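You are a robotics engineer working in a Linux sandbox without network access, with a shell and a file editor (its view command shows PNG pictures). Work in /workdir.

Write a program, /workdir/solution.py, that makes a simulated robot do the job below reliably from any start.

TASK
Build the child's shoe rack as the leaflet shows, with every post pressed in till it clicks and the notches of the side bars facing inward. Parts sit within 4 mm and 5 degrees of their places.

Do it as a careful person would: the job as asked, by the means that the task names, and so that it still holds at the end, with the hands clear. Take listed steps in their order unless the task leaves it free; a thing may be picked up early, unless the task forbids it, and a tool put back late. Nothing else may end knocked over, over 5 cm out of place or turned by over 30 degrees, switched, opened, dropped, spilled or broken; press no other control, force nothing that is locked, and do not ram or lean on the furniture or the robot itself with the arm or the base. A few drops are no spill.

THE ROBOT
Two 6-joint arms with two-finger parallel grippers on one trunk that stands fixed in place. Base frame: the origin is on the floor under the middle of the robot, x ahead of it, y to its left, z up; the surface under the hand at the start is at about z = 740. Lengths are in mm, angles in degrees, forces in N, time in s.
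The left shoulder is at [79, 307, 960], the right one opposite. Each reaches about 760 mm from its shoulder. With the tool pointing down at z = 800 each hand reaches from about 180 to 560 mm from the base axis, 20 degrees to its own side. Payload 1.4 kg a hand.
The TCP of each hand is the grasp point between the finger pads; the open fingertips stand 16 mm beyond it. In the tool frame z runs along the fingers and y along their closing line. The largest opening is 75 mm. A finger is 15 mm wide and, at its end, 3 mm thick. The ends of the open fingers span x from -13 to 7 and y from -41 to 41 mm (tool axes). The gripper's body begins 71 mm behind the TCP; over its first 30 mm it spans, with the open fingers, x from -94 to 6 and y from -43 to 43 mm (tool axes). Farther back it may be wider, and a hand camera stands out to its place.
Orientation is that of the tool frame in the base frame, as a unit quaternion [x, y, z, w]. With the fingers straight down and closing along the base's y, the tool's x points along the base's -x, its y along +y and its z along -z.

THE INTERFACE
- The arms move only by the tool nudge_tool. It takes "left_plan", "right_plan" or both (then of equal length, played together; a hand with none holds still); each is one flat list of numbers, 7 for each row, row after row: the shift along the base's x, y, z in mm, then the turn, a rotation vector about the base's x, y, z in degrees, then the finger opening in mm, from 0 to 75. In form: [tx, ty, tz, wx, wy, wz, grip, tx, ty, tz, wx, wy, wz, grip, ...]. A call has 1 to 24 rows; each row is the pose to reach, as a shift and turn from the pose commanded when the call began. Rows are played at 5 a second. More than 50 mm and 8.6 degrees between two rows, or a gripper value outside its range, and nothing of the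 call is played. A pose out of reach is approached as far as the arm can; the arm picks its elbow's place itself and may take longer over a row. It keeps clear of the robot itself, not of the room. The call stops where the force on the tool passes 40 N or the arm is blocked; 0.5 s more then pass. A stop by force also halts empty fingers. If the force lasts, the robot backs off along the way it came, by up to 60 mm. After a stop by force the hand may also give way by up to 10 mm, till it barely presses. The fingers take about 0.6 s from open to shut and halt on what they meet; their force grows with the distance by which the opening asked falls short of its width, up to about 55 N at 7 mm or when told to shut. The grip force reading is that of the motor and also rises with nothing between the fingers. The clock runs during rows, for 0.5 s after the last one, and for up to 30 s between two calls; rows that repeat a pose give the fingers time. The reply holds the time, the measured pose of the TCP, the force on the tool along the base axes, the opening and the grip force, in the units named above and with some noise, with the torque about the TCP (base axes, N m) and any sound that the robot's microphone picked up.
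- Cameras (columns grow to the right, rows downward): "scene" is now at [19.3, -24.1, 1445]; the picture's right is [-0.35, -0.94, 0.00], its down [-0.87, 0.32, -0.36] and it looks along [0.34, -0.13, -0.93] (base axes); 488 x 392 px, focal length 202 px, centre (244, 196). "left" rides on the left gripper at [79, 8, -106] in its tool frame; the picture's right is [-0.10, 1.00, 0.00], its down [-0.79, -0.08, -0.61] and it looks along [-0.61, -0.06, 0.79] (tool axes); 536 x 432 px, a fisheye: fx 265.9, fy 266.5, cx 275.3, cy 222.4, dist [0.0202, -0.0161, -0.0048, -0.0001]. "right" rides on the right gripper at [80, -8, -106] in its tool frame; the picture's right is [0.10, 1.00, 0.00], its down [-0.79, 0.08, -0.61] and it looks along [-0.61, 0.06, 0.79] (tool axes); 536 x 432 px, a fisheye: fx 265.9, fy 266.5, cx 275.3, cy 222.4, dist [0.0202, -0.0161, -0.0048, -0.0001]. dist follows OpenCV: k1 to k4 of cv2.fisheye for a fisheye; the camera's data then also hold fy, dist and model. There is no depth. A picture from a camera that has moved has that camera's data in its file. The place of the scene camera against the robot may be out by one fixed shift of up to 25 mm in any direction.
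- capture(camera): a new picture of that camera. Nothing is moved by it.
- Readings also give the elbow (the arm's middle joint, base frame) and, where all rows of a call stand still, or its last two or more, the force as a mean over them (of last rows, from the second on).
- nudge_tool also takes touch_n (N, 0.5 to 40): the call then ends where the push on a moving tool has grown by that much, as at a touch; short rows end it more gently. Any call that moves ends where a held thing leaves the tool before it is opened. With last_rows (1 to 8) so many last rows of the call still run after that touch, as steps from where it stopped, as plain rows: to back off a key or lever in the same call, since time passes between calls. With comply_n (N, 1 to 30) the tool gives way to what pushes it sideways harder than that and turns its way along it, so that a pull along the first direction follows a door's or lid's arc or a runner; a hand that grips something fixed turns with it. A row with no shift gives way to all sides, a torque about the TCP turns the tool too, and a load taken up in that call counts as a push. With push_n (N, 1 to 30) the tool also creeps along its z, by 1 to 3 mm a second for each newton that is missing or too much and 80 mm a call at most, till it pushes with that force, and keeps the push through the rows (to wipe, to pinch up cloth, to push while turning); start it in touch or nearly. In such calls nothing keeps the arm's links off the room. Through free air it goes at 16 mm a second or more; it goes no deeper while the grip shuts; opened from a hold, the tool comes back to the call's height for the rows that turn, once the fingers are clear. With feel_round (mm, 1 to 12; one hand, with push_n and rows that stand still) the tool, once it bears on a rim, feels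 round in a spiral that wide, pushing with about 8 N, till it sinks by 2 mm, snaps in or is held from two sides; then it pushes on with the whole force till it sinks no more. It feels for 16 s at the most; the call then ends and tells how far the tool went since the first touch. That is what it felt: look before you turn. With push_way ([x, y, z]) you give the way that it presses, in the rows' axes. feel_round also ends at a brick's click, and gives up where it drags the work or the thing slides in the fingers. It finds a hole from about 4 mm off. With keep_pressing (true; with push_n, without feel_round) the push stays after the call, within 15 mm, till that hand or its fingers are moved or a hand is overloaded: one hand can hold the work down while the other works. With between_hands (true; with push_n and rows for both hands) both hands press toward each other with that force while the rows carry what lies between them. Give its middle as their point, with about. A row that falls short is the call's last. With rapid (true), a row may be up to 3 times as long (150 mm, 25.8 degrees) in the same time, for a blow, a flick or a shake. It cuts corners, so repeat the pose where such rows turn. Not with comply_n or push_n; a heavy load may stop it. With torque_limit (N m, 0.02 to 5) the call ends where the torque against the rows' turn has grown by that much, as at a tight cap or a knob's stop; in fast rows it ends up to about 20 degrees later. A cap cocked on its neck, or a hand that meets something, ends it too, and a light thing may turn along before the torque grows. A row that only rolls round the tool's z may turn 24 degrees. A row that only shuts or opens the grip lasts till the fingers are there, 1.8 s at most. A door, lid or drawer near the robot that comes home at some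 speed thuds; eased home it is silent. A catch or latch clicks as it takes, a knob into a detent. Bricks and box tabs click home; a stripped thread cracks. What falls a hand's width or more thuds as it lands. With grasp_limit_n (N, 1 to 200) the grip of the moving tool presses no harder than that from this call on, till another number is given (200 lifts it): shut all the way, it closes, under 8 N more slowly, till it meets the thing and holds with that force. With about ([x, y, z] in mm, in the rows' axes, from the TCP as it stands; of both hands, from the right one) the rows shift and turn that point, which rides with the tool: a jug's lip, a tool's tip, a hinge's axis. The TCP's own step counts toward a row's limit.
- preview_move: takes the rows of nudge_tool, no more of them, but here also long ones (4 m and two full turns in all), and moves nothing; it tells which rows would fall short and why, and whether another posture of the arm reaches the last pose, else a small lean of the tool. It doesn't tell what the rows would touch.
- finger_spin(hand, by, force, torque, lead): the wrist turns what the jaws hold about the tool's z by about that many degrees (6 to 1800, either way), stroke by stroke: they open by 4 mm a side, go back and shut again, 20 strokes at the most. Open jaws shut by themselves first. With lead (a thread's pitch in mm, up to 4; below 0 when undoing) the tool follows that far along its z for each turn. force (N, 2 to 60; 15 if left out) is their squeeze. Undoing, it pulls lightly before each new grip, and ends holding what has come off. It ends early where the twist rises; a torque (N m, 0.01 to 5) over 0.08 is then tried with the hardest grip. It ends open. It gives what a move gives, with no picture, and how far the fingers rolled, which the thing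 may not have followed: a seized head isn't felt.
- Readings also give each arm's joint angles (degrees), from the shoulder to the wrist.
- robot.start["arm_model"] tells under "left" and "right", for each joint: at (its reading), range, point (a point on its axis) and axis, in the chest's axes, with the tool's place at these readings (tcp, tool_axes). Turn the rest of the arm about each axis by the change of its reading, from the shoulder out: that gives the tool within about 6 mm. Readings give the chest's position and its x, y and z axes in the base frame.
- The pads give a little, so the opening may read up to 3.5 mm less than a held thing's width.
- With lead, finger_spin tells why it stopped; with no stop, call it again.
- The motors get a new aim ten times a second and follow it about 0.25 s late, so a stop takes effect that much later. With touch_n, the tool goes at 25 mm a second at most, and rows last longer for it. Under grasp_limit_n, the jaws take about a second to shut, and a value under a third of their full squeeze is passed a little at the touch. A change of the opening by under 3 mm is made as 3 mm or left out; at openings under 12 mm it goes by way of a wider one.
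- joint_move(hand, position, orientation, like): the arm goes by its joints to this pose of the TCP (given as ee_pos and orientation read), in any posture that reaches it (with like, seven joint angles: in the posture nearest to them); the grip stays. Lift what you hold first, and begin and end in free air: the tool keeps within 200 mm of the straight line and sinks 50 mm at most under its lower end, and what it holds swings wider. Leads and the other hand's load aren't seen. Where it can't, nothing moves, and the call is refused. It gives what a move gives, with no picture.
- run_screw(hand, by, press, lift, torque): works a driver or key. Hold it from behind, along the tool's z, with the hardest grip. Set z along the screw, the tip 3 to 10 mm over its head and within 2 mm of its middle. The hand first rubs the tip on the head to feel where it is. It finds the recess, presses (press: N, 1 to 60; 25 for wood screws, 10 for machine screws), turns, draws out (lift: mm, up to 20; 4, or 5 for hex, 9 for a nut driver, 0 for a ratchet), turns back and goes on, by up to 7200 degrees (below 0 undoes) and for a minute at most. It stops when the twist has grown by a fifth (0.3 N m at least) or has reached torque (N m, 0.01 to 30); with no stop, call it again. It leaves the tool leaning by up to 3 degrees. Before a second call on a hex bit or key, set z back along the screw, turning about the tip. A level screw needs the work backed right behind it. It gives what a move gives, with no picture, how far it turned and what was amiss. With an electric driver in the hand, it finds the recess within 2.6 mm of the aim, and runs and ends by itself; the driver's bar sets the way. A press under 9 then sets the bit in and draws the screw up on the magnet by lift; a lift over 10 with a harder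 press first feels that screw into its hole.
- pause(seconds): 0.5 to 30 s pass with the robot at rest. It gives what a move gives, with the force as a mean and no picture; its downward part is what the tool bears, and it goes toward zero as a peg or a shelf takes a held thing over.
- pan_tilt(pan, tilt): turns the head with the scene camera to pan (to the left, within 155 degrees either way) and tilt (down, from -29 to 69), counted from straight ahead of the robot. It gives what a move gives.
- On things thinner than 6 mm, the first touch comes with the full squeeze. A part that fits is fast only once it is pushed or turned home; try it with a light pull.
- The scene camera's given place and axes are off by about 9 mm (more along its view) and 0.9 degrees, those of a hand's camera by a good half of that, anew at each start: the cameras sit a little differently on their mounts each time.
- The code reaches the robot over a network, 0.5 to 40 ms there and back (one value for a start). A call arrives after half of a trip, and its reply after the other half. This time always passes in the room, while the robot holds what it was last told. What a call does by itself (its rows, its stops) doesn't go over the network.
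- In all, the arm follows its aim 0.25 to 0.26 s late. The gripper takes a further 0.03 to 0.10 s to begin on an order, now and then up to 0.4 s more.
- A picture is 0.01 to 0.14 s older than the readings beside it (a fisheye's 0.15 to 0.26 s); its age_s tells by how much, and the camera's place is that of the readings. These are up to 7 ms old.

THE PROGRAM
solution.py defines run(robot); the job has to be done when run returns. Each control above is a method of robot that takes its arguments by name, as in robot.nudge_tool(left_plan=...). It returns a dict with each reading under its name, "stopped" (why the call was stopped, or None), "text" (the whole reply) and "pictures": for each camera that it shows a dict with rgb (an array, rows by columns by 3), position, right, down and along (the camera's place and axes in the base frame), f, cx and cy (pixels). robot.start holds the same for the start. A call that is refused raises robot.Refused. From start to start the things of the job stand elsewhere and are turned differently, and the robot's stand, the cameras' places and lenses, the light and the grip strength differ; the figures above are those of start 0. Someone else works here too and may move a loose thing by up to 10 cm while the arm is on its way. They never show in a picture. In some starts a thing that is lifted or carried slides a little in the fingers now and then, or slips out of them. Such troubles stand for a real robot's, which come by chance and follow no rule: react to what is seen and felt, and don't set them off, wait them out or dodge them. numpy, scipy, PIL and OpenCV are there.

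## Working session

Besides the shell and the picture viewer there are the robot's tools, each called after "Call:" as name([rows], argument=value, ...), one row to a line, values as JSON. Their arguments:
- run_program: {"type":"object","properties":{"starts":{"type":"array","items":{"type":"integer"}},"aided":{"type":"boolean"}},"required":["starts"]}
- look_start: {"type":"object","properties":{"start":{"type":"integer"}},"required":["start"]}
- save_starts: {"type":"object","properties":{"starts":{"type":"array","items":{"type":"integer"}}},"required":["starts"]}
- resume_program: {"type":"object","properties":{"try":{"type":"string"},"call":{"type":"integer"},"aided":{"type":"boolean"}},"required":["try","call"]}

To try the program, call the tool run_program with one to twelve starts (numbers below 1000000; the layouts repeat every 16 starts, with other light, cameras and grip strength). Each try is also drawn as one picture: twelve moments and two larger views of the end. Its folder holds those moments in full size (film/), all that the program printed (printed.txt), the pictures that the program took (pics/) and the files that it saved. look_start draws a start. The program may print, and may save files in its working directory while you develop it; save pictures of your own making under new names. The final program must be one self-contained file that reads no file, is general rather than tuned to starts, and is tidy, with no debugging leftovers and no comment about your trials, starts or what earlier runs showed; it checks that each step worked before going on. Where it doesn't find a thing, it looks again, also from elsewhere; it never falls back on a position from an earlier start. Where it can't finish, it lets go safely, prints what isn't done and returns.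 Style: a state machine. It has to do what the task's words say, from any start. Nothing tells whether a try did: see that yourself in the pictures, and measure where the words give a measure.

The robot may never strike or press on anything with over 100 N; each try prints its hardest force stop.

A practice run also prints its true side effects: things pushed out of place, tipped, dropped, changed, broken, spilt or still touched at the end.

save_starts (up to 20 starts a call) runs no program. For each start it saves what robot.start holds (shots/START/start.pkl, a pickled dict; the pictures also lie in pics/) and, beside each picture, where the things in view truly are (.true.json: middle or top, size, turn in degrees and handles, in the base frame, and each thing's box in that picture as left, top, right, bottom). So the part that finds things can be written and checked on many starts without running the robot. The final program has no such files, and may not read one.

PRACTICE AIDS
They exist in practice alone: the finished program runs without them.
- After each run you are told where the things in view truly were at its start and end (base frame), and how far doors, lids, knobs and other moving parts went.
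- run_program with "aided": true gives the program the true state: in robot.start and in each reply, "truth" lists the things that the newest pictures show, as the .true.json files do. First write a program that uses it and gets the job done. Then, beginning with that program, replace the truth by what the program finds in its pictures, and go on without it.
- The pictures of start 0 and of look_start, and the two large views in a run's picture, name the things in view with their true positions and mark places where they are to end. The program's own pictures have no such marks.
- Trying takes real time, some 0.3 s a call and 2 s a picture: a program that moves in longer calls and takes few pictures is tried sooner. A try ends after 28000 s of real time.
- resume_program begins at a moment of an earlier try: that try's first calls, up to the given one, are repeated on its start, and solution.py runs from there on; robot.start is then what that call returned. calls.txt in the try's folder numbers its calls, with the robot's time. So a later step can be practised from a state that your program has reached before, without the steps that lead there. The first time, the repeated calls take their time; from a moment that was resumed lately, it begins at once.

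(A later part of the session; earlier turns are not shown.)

View /workdir/v/a.png

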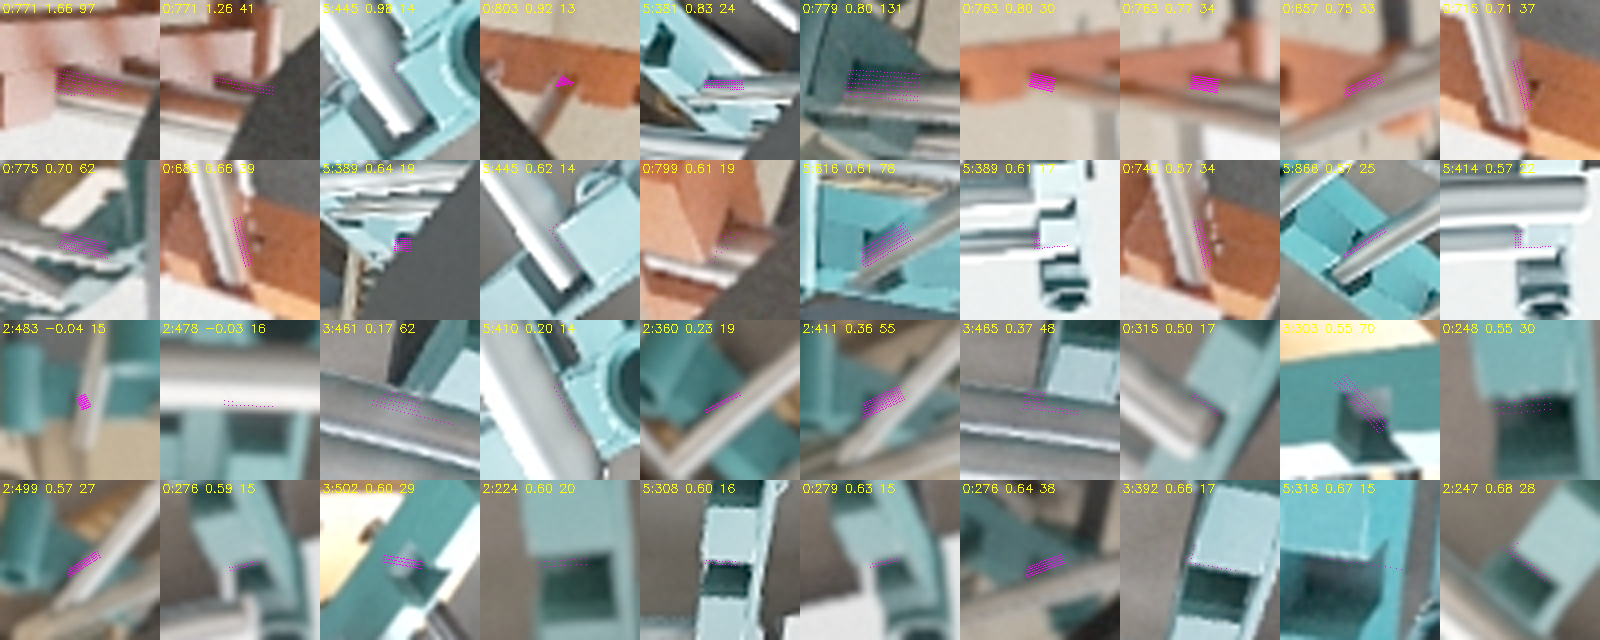

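```bash
cd /workdir && python - <<'E'
s=open('dev/t70.py').read()
s=s.replace("for z in np.arange(130,158,1.) for y in np.arange(-3,3.1,1)]))","for y in np.arange(-4,4.1,1) for z in np.arange(130,158,1.)]))")
s=s.replace("Rod(8.5,340)","Rod(7.5,340)")
s=s.replace("    area=len(np.unique(np.round(view.pixels(P[ok])).astype(int),axis=0))\n    if area<6: return None","    ok=ok.reshape(9,-1); ok&=ok.sum(1)[:,None]>=8; lines=ok.any(1)\n    if lines.sum()<6: return None\n    ok=ok.ravel(); area=len(np.unique(np.round(view.pixels(P[ok])).astype(int),axis=0))")
s=s.replace("    s=saturation(sample(view.rgb,view.pixels(P[ok])[None])[0],bar.kind.colour)\n    return area,ref,np.median(s),","    s=saturation(sample(view.rgb,view.pixels(P)[None])[0],bar.kind.colour)\n    return area,ref,np.min((s*ok).reshape(9,-1).sum(1)[lines]/ok.reshape(9,-1).sum(1)[lines]),")
open('dev/t70.py','w').write(s)
E
python dev/t70.py 21.0 21.2 21.3 21.5; python dev/t71.py
```

```text
teal True 6 2 [0.28 0.29 0.3  0.36 0.41 0.43 0.43]
teal True 15 9 [-0.04 -0.03  0.    0.19  0.41  0.41  0.41]
teal True 30 165 [-0.45 -0.28 -0.1  -0.03  0.14  0.26  0.62]
teal False 15 1 [-0.07 -0.07 -0.07 -0.07 -0.07 -0.07 -0.07]
teal False 30 51 [-0.26 -0.19  0.56  0.93  1.22  1.41  1.47]
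orange True 15 1 [0.69 0.69 0.69 0.69 0.69 0.69 0.69]
orange True 30 37 [0.04 0.04 0.05 0.19 0.37 0.61 1.08]
orange False 15 2 [0.94 0.94 0.94 0.95 0.96 0.96 0.96]
orange False 30 22 [0.87 0.9  0.95 1.06 1.13 1.16 1.19]
```

View /workdir/v/a.png

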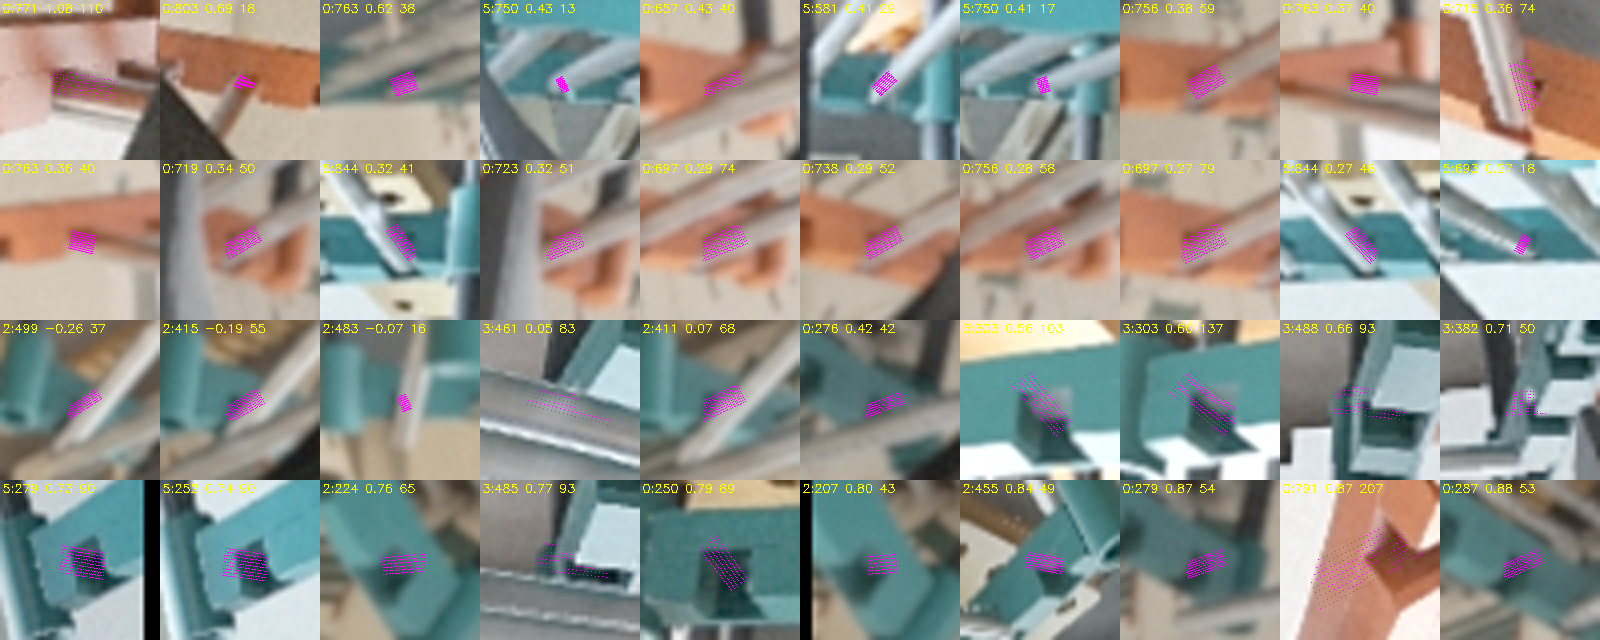

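```bash
cd /workdir && ls && wc -l src/*.py && cat src/a_geometry.py src/b_shapes.py
```

```text
build.py
dev
mk.sh
mont.py
pics
runs
shots
solution.py
src
start0
v
   230 src/a_geometry.py
   260 src/b_shapes.py
   206 src/c_belief.py
   525 src/d_sight.py
   145 src/e_room.py
   217 src/f_arm.py
   286 src/g_plan.py
   601 src/h_job.py
  2470 total
"""Builds the child's shoe rack with two soft arms and their hand cameras.

Lengths are in mm, forces in N and angles in radians unless a name or a call says degrees.
Poses are 4 x 4 matrices in the base frame; small changes of pose are twists (shift, turn).
"""
import collections
import contextlib
import functools
import itertools
import re

import cv2
import numpy as np
from scipy.ndimage import gaussian_filter1d, maximum_filter, uniform_filter1d
from scipy.optimize import linear_sum_assignment
from scipy.sparse.csgraph import dijkstra
from scipy.spatial.transform import Rotation

HANDS = ("left", "right")
OTHER = {"left": "right", "right": "left"}
TABLE = 740.0
DEG = np.pi / 180
UP = np.array([0.0, 0.0, 1.0])


class Trouble(Exception):
    """A step did not work; the state machine decides what to try next."""


class NoWay(Trouble):
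    """An arm can't get to a pose; nothing has been touched."""


# ---------------------------------------------------------------- geometry

def norm(v):
    return np.linalg.norm(v, axis=-1)


def unit(v):
    v = np.asarray(v, float)
    return v / (norm(v)[..., None] + 1e-12)


def hat(w):
    return np.array([[0, -w[2], w[1]], [w[2], 0, -w[0]], [-w[1], w[0], 0.0]])


def expm(w):
    angle = np.sqrt(w[0] ** 2 + w[1] ** 2 + w[2] ** 2)
    if angle < 1e-12:
        return np.eye(3)
    K = hat(np.asarray(w) / angle)
    return np.eye(3) + np.sin(angle) * K + (1 - np.cos(angle)) * K @ K


def logm(R):
    return Rotation.from_matrix(R).as_rotvec()


def pose(R, p):
    T = np.eye(4)
    T[:3, :3], T[:3, 3] = R, p
    return T


def at(x, y=0.0, z=0.0):
    return pose(np.eye(3), [x, y, z])


def turn(axis, degrees):
    return pose(expm(degrees * DEG * np.eye(3)["xyz".index(axis)]), 0)


def twist(d):
    return pose(expm(d[3:]), d[:3])


def inv(T):
    R = T[:3, :3].T
    return pose(R, -R @ T[:3, 3])


def apply(T, P):
    return np.asarray(P, float) @ np.swapaxes(T[..., :3, :3], -1, -2) + (T[:3, 3] if T.ndim == 2 else T[..., None, :3, 3])


def shifted(T, d):
    T = T.copy()
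    T[..., :3, 3] += d
    return T


def adjoint(T):
    """Takes a twist from the axes of T to those of the base."""
    A = np.zeros((6, 6))
    A[:3, :3] = A[3:, 3:] = T[:3, :3]
    A[:3, 3:] = hat(T[:3, 3]) @ T[:3, :3]
    return A


def between(A, B):
    """Shift and turn, in base axes, that lead from pose A to pose B."""
    return np.r_[B[:3, 3] - A[:3, 3], logm(B[:3, :3] @ A[:3, :3].T)]


def spread(shift, degrees):
    """Covariance of a twist from its standard deviations along and about the three axes."""
    return np.diag(np.r_[np.broadcast_to(shift, 3), np.broadcast_to(degrees, 3) * DEG] ** 2)


def carried(covariance, frame, T):
    """The covariance of a twist in the axes of the frame, as that of pose T in its own axes."""
    A = adjoint(inv(T) @ frame)
    return A @ covariance @ A.T


def local(A, B):
    """The twist, in the axes of A, that leads to B."""
    return between(np.eye(4), inv(A) @ B)


def aligned(a, b):
    """The smallest turn that takes direction a to direction b."""
    axis = np.cross(a, b)
    return pose(expm(unit(axis) * np.arctan2(norm(axis), a @ b)), 0)


def tool(p, azimuth=0.0, tilt=0.0):
    """A hand at p that points down, tilted toward the azimuth (both in degrees)."""
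    return at(*p) @ turn("z", azimuth) @ turn("y", 180 - tilt)


def heading(v):
    return np.arctan2(v[1], v[0]) / DEG


# ---------------------------------------------------------------- kinematics

JOINTS = [0, 1, 3, 4, 5, 6]


def turned(axis, angle, v):
    """Vectors v turned about a unit axis, for arrays of angles."""
    c, s = np.cos(angle)[..., None], np.sin(angle)[..., None]
    return v * c + np.cross(axis, v) * s + axis * (np.sum(axis * v, -1)[..., None] * (1 - c))


def angle_about(axis, a, b):
    """The angle about the axis that takes a to b."""
    along = np.sum(a * axis, -1) * np.sum(b * axis, -1)
    return np.arctan2(np.sum(axis * np.cross(a, b), -1), np.sum(a * b, -1) - along)


class Kinematics:
    """One arm: a swivel, three parallel pitch joints and two crossing wrist joints."""

    def __init__(self, start, hand):
        model, chest = start["arm_model"][hand], np.array(start["chest position"])
        self.home = np.array(model["at"])[JOINTS] * DEG
        self.limits = np.array(model["range"])[JOINTS] * DEG
        self.points = np.array(model["point"])[JOINTS] + chest
        self.axes = unit(np.array(model["axis"])[JOINTS])
        axes = Rotation.from_matrix(np.array(model["tool_axes"]).T).as_matrix()
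        self.tcp = pose(axes, model["tcp"] + chest)
        p, a = self.points, self.axes
        self.wrist = p[5] + a[5] * ((p[4] - p[5]) @ a[5])

    def frames(self, q):
        """How each link has moved from its home pose: (..., 6, 4, 4)."""
        q = np.asarray(q) - self.home
        out = np.zeros(q.shape + (4, 4))
        T = np.eye(4)
        for i in range(6):
            K = hat(self.axes[i])
            R = np.eye(3) + np.sin(q[..., i, None, None]) * K + (1 - np.cos(q[..., i, None, None])) * (K @ K)
            E = np.zeros(R.shape[:-2] + (4, 4))
            E[..., :3, :3], E[..., :3, 3], E[..., 3, 3] = R, self.points[i] - R @ self.points[i], 1
            T = out[..., i, :, :] = T @ E
        return out

    def forward(self, q):
        return self.frames(q)[..., 5, :, :] @ self.tcp

    def joint_lines(self, q):
        F = self.frames(q)
        R = F[..., :3, :3]
        return (R @ self.points[..., None])[..., 0] + F[..., :3, 3], (R @ self.axes[..., None])[..., 0]

    def jacobian(self, q, point):
        """Motion of a point that rides with the tool, and the tool's turn, for each joint."""
        p, a = self.joint_lines(q)
        return np.swapaxes(np.concatenate([np.cross(a, np.asarray(point)[..., None, :] - p), a], -1), -1, -2)

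    def weight_torque(self, q):
        """About what each joint bears of the arm's weight, in N m."""
        p, a = self.joint_lines(q)
        hand = p[5] + 0.35 * (self.forward(q)[:3, 3] - p[5])
        masses = [(1, (p[1] + p[2]) / 2, 1.2), (2, (p[2] + p[3]) / 2, 1.0), (3, p[4], 0.45), (4, p[5], 0.4),
                  (5, hand, 0.7)]
        return sum(np.sum(a * np.cross(c - p, -0.00981 * m * UP), 1) * (np.arange(6) <= link) for link, c, m in masses)

    def inverse(self, T):
        """Joint angles for an array of tool poses; NaN where the arm is too short."""
        p, a = self.points, self.axes
        M = T @ inv(self.tcp)
        R = M[..., :3, :3]
        wrist = R @ self.wrist + M[..., :3, 3] - p[0]
        q1 = angle_about(a[0], self.wrist - p[0], wrist)
        wrist, roll = turned(a[0], -q1, wrist) + p[0], turned(a[0], -q1, R @ a[5])
        yaw = unit(np.cross(a[1], roll)) * np.sign(np.cross(a[1], a[5]) @ a[4])
        pitch = angle_about(a[1], a[4], yaw)
        q5 = angle_about(yaw, turned(a[1], pitch, a[5]), roll)
        q6 = angle_about(roll, yaw, turned(a[0], -q1, R @ a[4]))
        flat = np.eye(3) - np.outer(a[1], a[1])
        goal = (wrist - turned(a[1], pitch, self.wrist - p[3]) - p[1]) @ flat
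        upper, fore = (p[2] - p[1]) @ flat, (p[3] - p[2]) @ flat
        cos = (np.sum(goal ** 2, -1) - upper @ upper - fore @ fore) / (2 * norm(upper) * norm(fore))
        bend = angle_about(a[1], upper, fore)
        q3 = np.sign(bend) * np.arccos(np.where(np.abs(cos) < 1, cos, np.nan)) - bend
        q2 = angle_about(a[1], upper + turned(a[1], q3, fore), goal)
        q = self.home + np.stack([q1, q2, q3, pitch - q2 - q3, q5, q6], -1)
        middle = self.limits.mean(1)
        return (q - middle + np.pi) % (2 * np.pi) - np.pi + middle

    def margin(self, q, elbow=22):
        """Distance to the nearest end of a joint's range, in degrees; the elbow is to stay bent by the given angle."""
        limits = self.limits.copy()
        limits[2, 0] = elbow * DEG
        return np.nan_to_num(np.minimum(q - limits[:, 0], limits[:, 1] - q).min(-1) / DEG, nan=-90.0)
# ---------------------------------------------------------------- shapes

RING = np.array([[np.cos(a), np.sin(a), 0] for a in np.arange(24) * np.pi / 12])


def spaced(a, b, step):
    """Points spread evenly between a and b, the ends left out."""
    a, b = np.asarray(a, float), np.asarray(b, float)
    n = max(1, int(norm(b - a) / step))
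    return a + (np.arange(n)[:, None] + 0.5) / n * (b - a)


def cast_balls(balls, eye, rays):
    """How far each ray goes till it meets each ball (x, y, z, r)."""
    offset = balls[:, :3] - eye
    along = rays @ offset.T
    square = along ** 2 - np.sum(offset ** 2, 1) + balls[:, 3] ** 2
    depth = np.sqrt(np.maximum(square, 0))
    return np.where((square > 0) & (along + depth > 0), along - depth, np.inf)


class Shape:
    """Boxes (x0, x1, y0, y1, z0, z1), tubes (x, y, z0, z1, r), domes (x, y, z, r, height), dark holes (x, y, z, r)."""

    def __init__(self, boxes=(), tubes=(), domes=(), holes=(), step=5.0):
        self.boxes = np.array(boxes, float).reshape(-1, 3, 2)
        self.tubes = np.array(tubes, float).reshape(-1, 5)
        self.domes = np.array(domes, float).reshape(-1, 5)
        self.holes = np.array(holes, float).reshape(-1, 4)
        self.step = step
        lines = []
        for box, axis, i, j in itertools.product(self.boxes, range(3), range(2), range(2)):
            ends = box.T.copy()
            ends[:, axis - 1], ends[:, axis - 2] = box[axis - 1, i], box[axis - 2, j]
            lines.append((spaced(*ends, step), np.eye(3)[axis]))
        for x, y, z0, z1, r in self.tubes:
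            lines += [(RING * r + [x, y, z], np.cross(UP, RING)) for z in (z0, z1)]
        self.lines = lines
        self.points = np.vstack([p for p, _ in lines] + [[[x, y, z + h]] for x, y, z, _, h in self.domes])
        self.low, self.high = self.points.min(0), self.points.max(0)
        self.ball = np.r_[self.low + self.high, norm(self.high - self.low)] / 2
        self.corners = np.array(list(itertools.product(*zip(self.low, self.high))))

    def outline(self, eye, focal):
        """Points of the silhouette seen from the eye, with the direction that leads out of it."""
        lines = list(self.lines)
        for x, y, z0, z1, r in self.tubes:
            toward = np.r_[eye[:2] - [x, y], 0]
            spread = np.arccos(min(r / (norm(toward) + 1e-9), 1))
            for side in (-spread, spread):
                foot = r * unit(turned(UP, side, toward)) + [x, y, 0]
                lines.append((spaced(foot + z0 * UP, foot + z1 * UP, 3), UP))
        for x, y, z, r, height in self.domes:
            size = np.array([r, r, height])
            toward = (eye - [x, y, z]) / size
            ring = apply(aligned(UP, unit(toward)), RING)
            rim = toward / (toward @ toward) + np.sqrt(max(1 - 1 / (toward @ toward), 0)) * ring
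            lines.append((rim * size + [x, y, z], np.cross(toward, ring) * size))
        points = np.vstack([p for p, _ in lines])
        rays = points - eye
        out = unit(np.cross(np.vstack([np.broadcast_to(d, p.shape) for p, d in lines]), rays))
        a, b = (self.cast(eye, unit(rays + k * out)) for k in (-0.05, 0.05))
        edge = (np.isinf(a) ^ np.isinf(b)) & (np.abs(np.minimum(a, b) - norm(rays)) < 5)
        points, rays, out = points[edge], rays[edge], np.where(np.isinf(a)[:, None], -out, out)[edge]
        pixel = out * norm(rays)[:, None] / focal
        clear = np.isinf(self.cast(eye, unit(rays + 2.5 * pixel))) & np.isfinite(self.cast(eye, unit(rays - 2 * pixel)))
        return points[clear], out[clear]

    def cast(self, eye, rays):
        """How far each ray goes till it meets the shape; inf if it never does."""
        rays = np.where(np.abs(rays) < 1e-9, 1e-9, rays)
        ends = (self.boxes - eye[:, None]) / rays[:, None, :, None]
        enter, leave = np.minimum(ends[..., 0], ends[..., 1]).max(2), np.maximum(ends[..., 0], ends[..., 1]).min(2)
        hits = [np.where((enter < leave) & (enter > 0), enter, np.inf)]
        offset = eye[:2] - self.tubes[:, :2]
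        a, b = np.sum(rays[:, :2] ** 2, 1)[:, None], rays[:, :2] @ offset.T
        root = np.sqrt(np.maximum(b * b - a * (np.sum(offset ** 2, 1) - self.tubes[:, 4] ** 2), 0))
        z0, z1 = ((self.tubes[:, i] - eye[2]) / rays[:, 2:] for i in (2, 3))
        enter, leave = np.maximum((-b - root) / a, np.minimum(z0, z1)), np.minimum((root - b) / a, np.maximum(z0, z1))
        hits.append(np.where((enter < leave) & (enter > 0), enter, np.inf))
        for x, y, z, r, height in self.domes:
            squash = np.array([1, 1, r / height])
            ball = np.array([[x, y, z * squash[2], r]])
            hits.append(cast_balls(ball, eye * squash, unit(rays * squash)) / norm(rays * squash)[:, None])
        return np.hstack(hits).min(1)

    def shows_hole(self, eye, rays):
        found = np.zeros(len(rays), bool)
        for x, y, z, r in self.holes:
            found |= norm(eye[:2] + rays[:, :2] * (z - eye[2]) / (rays[:, 2:] + 1e-9) - [x, y]) < r
        return found

    def distance(self, points):
        beyond = np.abs(points[:, None] - self.boxes.mean(2)) - (self.boxes[..., 1] - self.boxes[..., 0]) / 2
        tubes = self.tubes.copy()
        tubes[:, 3] = self.high[2]
        around = np.stack([norm(points[:, None, :2] - tubes[:, :2]) - tubes[:, 4],
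                           np.maximum(tubes[:, 2] - points[:, 2:], points[:, 2:] - tubes[:, 3])], -1)
        return np.hstack([norm(np.maximum(d, 0)) + np.minimum(d.max(2), 0) for d in (beyond, around)]).min(1)


class Rod(Shape):
    """A rod along z. Its outline is made of its two sides and of the near rims of its ends."""

    def __init__(self, radius, length):
        super().__init__(tubes=[(0, 0, -length / 2, length / 2, radius)])
        self.radius, self.half = radius, length / 2

    def outline(self, eye, focal):
        toward = unit(eye * [1, 1, 0])
        side = np.cross(UP, toward)
        axis = spaced((3 - self.half) * UP, (self.half - 3) * UP, self.half / 24)
        points, out = [axis + self.radius * side, axis - self.radius * side], [0 * axis + side, 0 * axis - side]
        for end in (-UP, UP):
            across = np.linspace(-0.55, 0.55, 6)[:, None]
            facing = across * side + np.sqrt(1 - across ** 2) * toward
            points.append(self.radius * facing + self.half * end)
            square = unit(np.cross(np.cross(UP, facing), points[-1] - eye))
            out.append(square * np.sign(square @ end)[:, None])
        return np.vstack(points), np.vstack(out)


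# ---------------------------------------------------------------- the parts, as the leaflet's kit has them

SOCKET_X, SOCKET_Y, NOTCH_PITCH = 155.0, 72.0, 40.5
SOCKETS = [(x, y) for x in (-SOCKET_X, SOCKET_X) for y in (-SOCKET_Y, SOCKET_Y)]
POST_MIDDLE, STOREY, BAR_FOOT, RAIL_MIDDLE = 67.0, 122.0, 108.0, 134.0
GROOVES = np.arange(-100, 101, 40)
BEVEL = 1.3
LEAFLET_LEAN, LEAFLET_HEIGHT = 65.0, 260.0


class Kind:
    """A kind of thing: its shape and colour, its long axis, and the ways in which it can lie on the table.

    Its footprint is made of rectangles (x, y, half length, half breadth); its solid is a plainer shape to keep clear of.
    """

    def __init__(self, name, shape, colour, axis, rests, width=0.0, weight=0.0, footprint=None, solid=None):
        self.name, self.shape, self.colour, self.rests = name, shape, colour, rests
        self.width, self.weight = width, weight
        self.axis = np.eye(3)["xyz".index(axis)]
        self.round = isinstance(shape, Rod)
        size = shape.high - shape.low
        self.length, self.breadth = size @ self.axis, np.median(size)
        self.ends = shape.ball[:3] + np.outer([-0.5, 0.5], self.axis * (self.length - self.breadth))
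        self.balls = np.array([np.r_[p, self.breadth / 2] for p in np.linspace(*self.ends, int(self.length / 16))])
        self.solid = solid or shape
        self.footprint = np.array(footprint or [(0, 0, self.length / 2, self.breadth / 2)])


def bar_shape(capped):
    """A side bar along y; its notches open upward and toward +x."""
    cuts = [-61] + [y + d for y in (-NOTCH_PITCH, 0, NOTCH_PITCH) for d in (-7.25, 7.25)] + [61]
    boxes = [(-9.2, 9.2, -61, 61, 8.4, 19), (-9.2, -6, -61, 61, 19, 33.7)]
    boxes += [(-6, 9.2, y0, y1, 19, 33.7) for y0, y1 in zip(cuts[::2], cuts[1::2])]
    ends = (-SOCKET_Y, SOCKET_Y)
    if capped:
        return Shape(boxes, [(0, y, 0, 31.5, 12.5) for y in ends], [(0, y, 30, 12.9, 8.4) for y in ends], step=3)
    return Shape(boxes, [(0, y, 0, 40, 12.5) for y in ends], holes=[(0, y, 40, 11) for y in ends], step=3)


def shelf_shape():
    boxes = [(x - 9, x + 9, -62.5, 62.5, 4.5, 19.5) for x in (-SOCKET_X, SOCKET_X)]
    boxes += [(-150, 150, y - 11.5, y + 11.5, 11.5, 17.5) for y in np.arange(-1.5, 2) * 32.1]
    return Shape(boxes, [(x, y, 7, 26, 13) for x, y in SOCKETS], holes=[(x, y, 26, 11) for x, y in SOCKETS], step=7)


def holder_shape():
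    boxes = [(x - 10, x + 10, -120, 120, 0, 12) for x in (-110, 110)] + [(-100, 100, -10, 10, 0, 4)]
    boxes += [(x - 10, x + 10, y - 2.5, y + 2.5, 12, 20) for x in (-110, 110) for y in np.r_[GROOVES - 9, GROOVES + 9]]
    return Shape(boxes, step=7)


def bar_rests(height):
    lying = [at(0, 0, 12.5) @ turn("z", -90) @ turn("y", roll) @ at(0, 0, -height / 2) for roll in (90, -90)]
    return [turn("z", -90)] + lying


SHELF = Kind("shelf", shelf_shape(), "teal", "x", [np.eye(4)])
BLOCK = Kind("post block", Shape([(-46.3, 46.3, -100, 100, 0, 30)], step=6), "wood", "y", [turn("z", -90)])
HOLDER = Kind("rail holder", holder_shape(), "wood", "x", [np.eye(4)],
              footprint=[(-110, 0, 10, 120), (110, 0, 10, 120), (0, 0, 100, 10)],
              solid=Shape([(-120, -100, -120, 120, 0, 20), (100, 120, -120, 120, 0, 20), (-100, 100, -10, 10, 0, 4)]))
POST = Kind("post", Rod(8, 118), "black", "z", [at(0, 0, 8) @ turn("y", 90)], 16, 0.25)
RAIL = Kind("rail", Rod(6, 320), "silver", "z", [at(0, 0, 6) @ turn("y", 90)], 12, 0.6)
MIDDLE_BAR = Kind("middle bar", bar_shape(False), "teal", "y", bar_rests(40), 18.4, 0.4)
TOP_BAR = Kind("top bar", bar_shape(True), "orange", "y", bar_rests(38), 18.4, 0.4)
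BARS = (MIDDLE_BAR, TOP_BAR)
KIT = [SHELF, BLOCK, HOLDER] + [POST] * 8 + [MIDDLE_BAR] * 2 + [TOP_BAR] * 2 + [RAIL] * 6
SEATED = spread(0.3, 0.3)
STORES = {BLOCK: (POST, [at(x, y, POST_MIDDLE) for x in (-25, 25) for y in (-75, -25, 25, 75)], spread([0.4, 0.4, 0.3], 0.6)),
          HOLDER: (RAIL, [at(0, y, 18) @ turn("y", 90) for y in GROOVES], spread([0.2, 0.5, 0.5], 0.1))}


# ---------------------------------------------------------------- the robot's own shape

MOUNTS = {"left": pose(expm(np.radians([-28.44, -31.35, 91.78])), [78.85, 7.82, -105.57]),
          "right": pose(expm(np.radians([-30.6, -27.74, 81.11])), [79.26, -7.82, -106.42])}
FINGER = np.array([  # z, thickness, bevel of the inner face, x of the back edge
    [-71, 10, 3, -50], [-45, 22, 2.9, -50], [-42, 20.24, 2.78, -47.77], [-32, 16.14, 2.15, -40.6],
    [-20, 11.09, 1.43, -32.88], [-9, 6.84, 0.8, -26.06], [-2, 5.71, 0.31, -21.54], [6, 4.24, 0.05, -15.89],
    [13, 3.13, 0.11, -9.23], [16, 2.79, 0, -6.4]])
FINGER_FRONT = 5.7
WIDE = 75.0


def finger_at(z):
    return [np.interp(z, FINGER[:, 0], FINGER[:, i]) for i in (1, 2, 3)]


def finger_edges():
    """The three edges of each wide open finger that its camera sees."""
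    z = np.r_[15.5, 15, 14, np.arange(13, -42, -1.5)]
    thickness, bevel, back = finger_at(z)
    front = FINGER_FRONT + 0 * z
    return np.array([np.c_[x, side * (WIDE / 2 + y), z] for side in (-1, 1)
                     for x, y in ((front, thickness), (front, bevel), (back, 0 * z))])


@functools.lru_cache(maxsize=None)
def hand_balls(opening):
    """Balls (x, y, z, r) in tool axes that fill the hand, and the room that each is to be given."""
    balls = []
    for side, z in itertools.product((-1, 1), (14.4, 7, -2, -11, -21, -33, -46, -61)):
        thickness, _, back = finger_at(z)
        r = thickness / 2 + 0.2
        balls += [(x, side * (opening + thickness) / 2, z, r, max(0, -z / 12))
                  for x in np.linspace(back + r, FINGER_FRONT - r, 3)]
    balls += [(x, y, -86, 17, 8) for x in (-79, -56, -32, -9) for y in (-28, 0, 28)]
    balls += [(-44, 0, z, 36, 12) for z in (-125, -160, -195)]
    balls += [(15, 0, -112, 12, 8), (40, 0, -120, 12, 8), (65, 0, -126, 12, 8), (86, 0, -115, 21, 8)]
    return np.array(balls)[:, :4], np.array(balls)[:, 4]


def moved_balls(T, balls):
    centres = apply(T, balls[:, :3])
    return np.concatenate([centres, np.broadcast_to(balls[:, 3:], centres.shape[:-1] + (1,))], -1)


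def ball_gaps(a, b):
    """The least gap between two sets of balls."""
    squares = np.sum(a[..., None, :3] ** 2, -1) + np.sum(b[..., None, :, :3] ** 2, -1)
    squares = squares - 2 * a[..., :3] @ np.swapaxes(b[..., :3], -1, -2)
    return (np.sqrt(np.maximum(squares, 0)) - a[..., 3:] - b[..., None, :, 3]).min((-2, -1))


LINK_BALLS, UPPER_ARM = 14, 7


def arm_balls(kin, q, opening):
    """The balls of the hand and then, from the wrist to the foot, those of the links; with their room."""
    points, axes = kin.joint_lines(q)
    shoulder, elbow, wrist, yaw = (points[..., i, :] for i in (1, 2, 3, 4))
    centres = [yaw, yaw - 35 * axes[..., 4, :]] + [wrist + k * (elbow - wrist) for k in (0, 0.2, 0.4, 0.6, 0.8)]
    centres += [elbow + k * (shoulder - elbow) for k in (0, 0.2, 0.4, 0.6, 0.8, 1)] + [shoulder - 40 * UP]
    radii = np.array([42, 38, 44, 40, 45, 50, 55, 55, 45, 42, 42, 42, 50, 50.0])
    links = np.concatenate([np.stack(centres, -2), np.broadcast_to(radii[:, None], q.shape[:-1] + (LINK_BALLS, 1))], -1)
    balls, room = hand_balls(round(opening))
    return np.concatenate([moved_balls(kin.forward(q), balls), links], -2), np.r_[room, [15] * LINK_BALLS]
```

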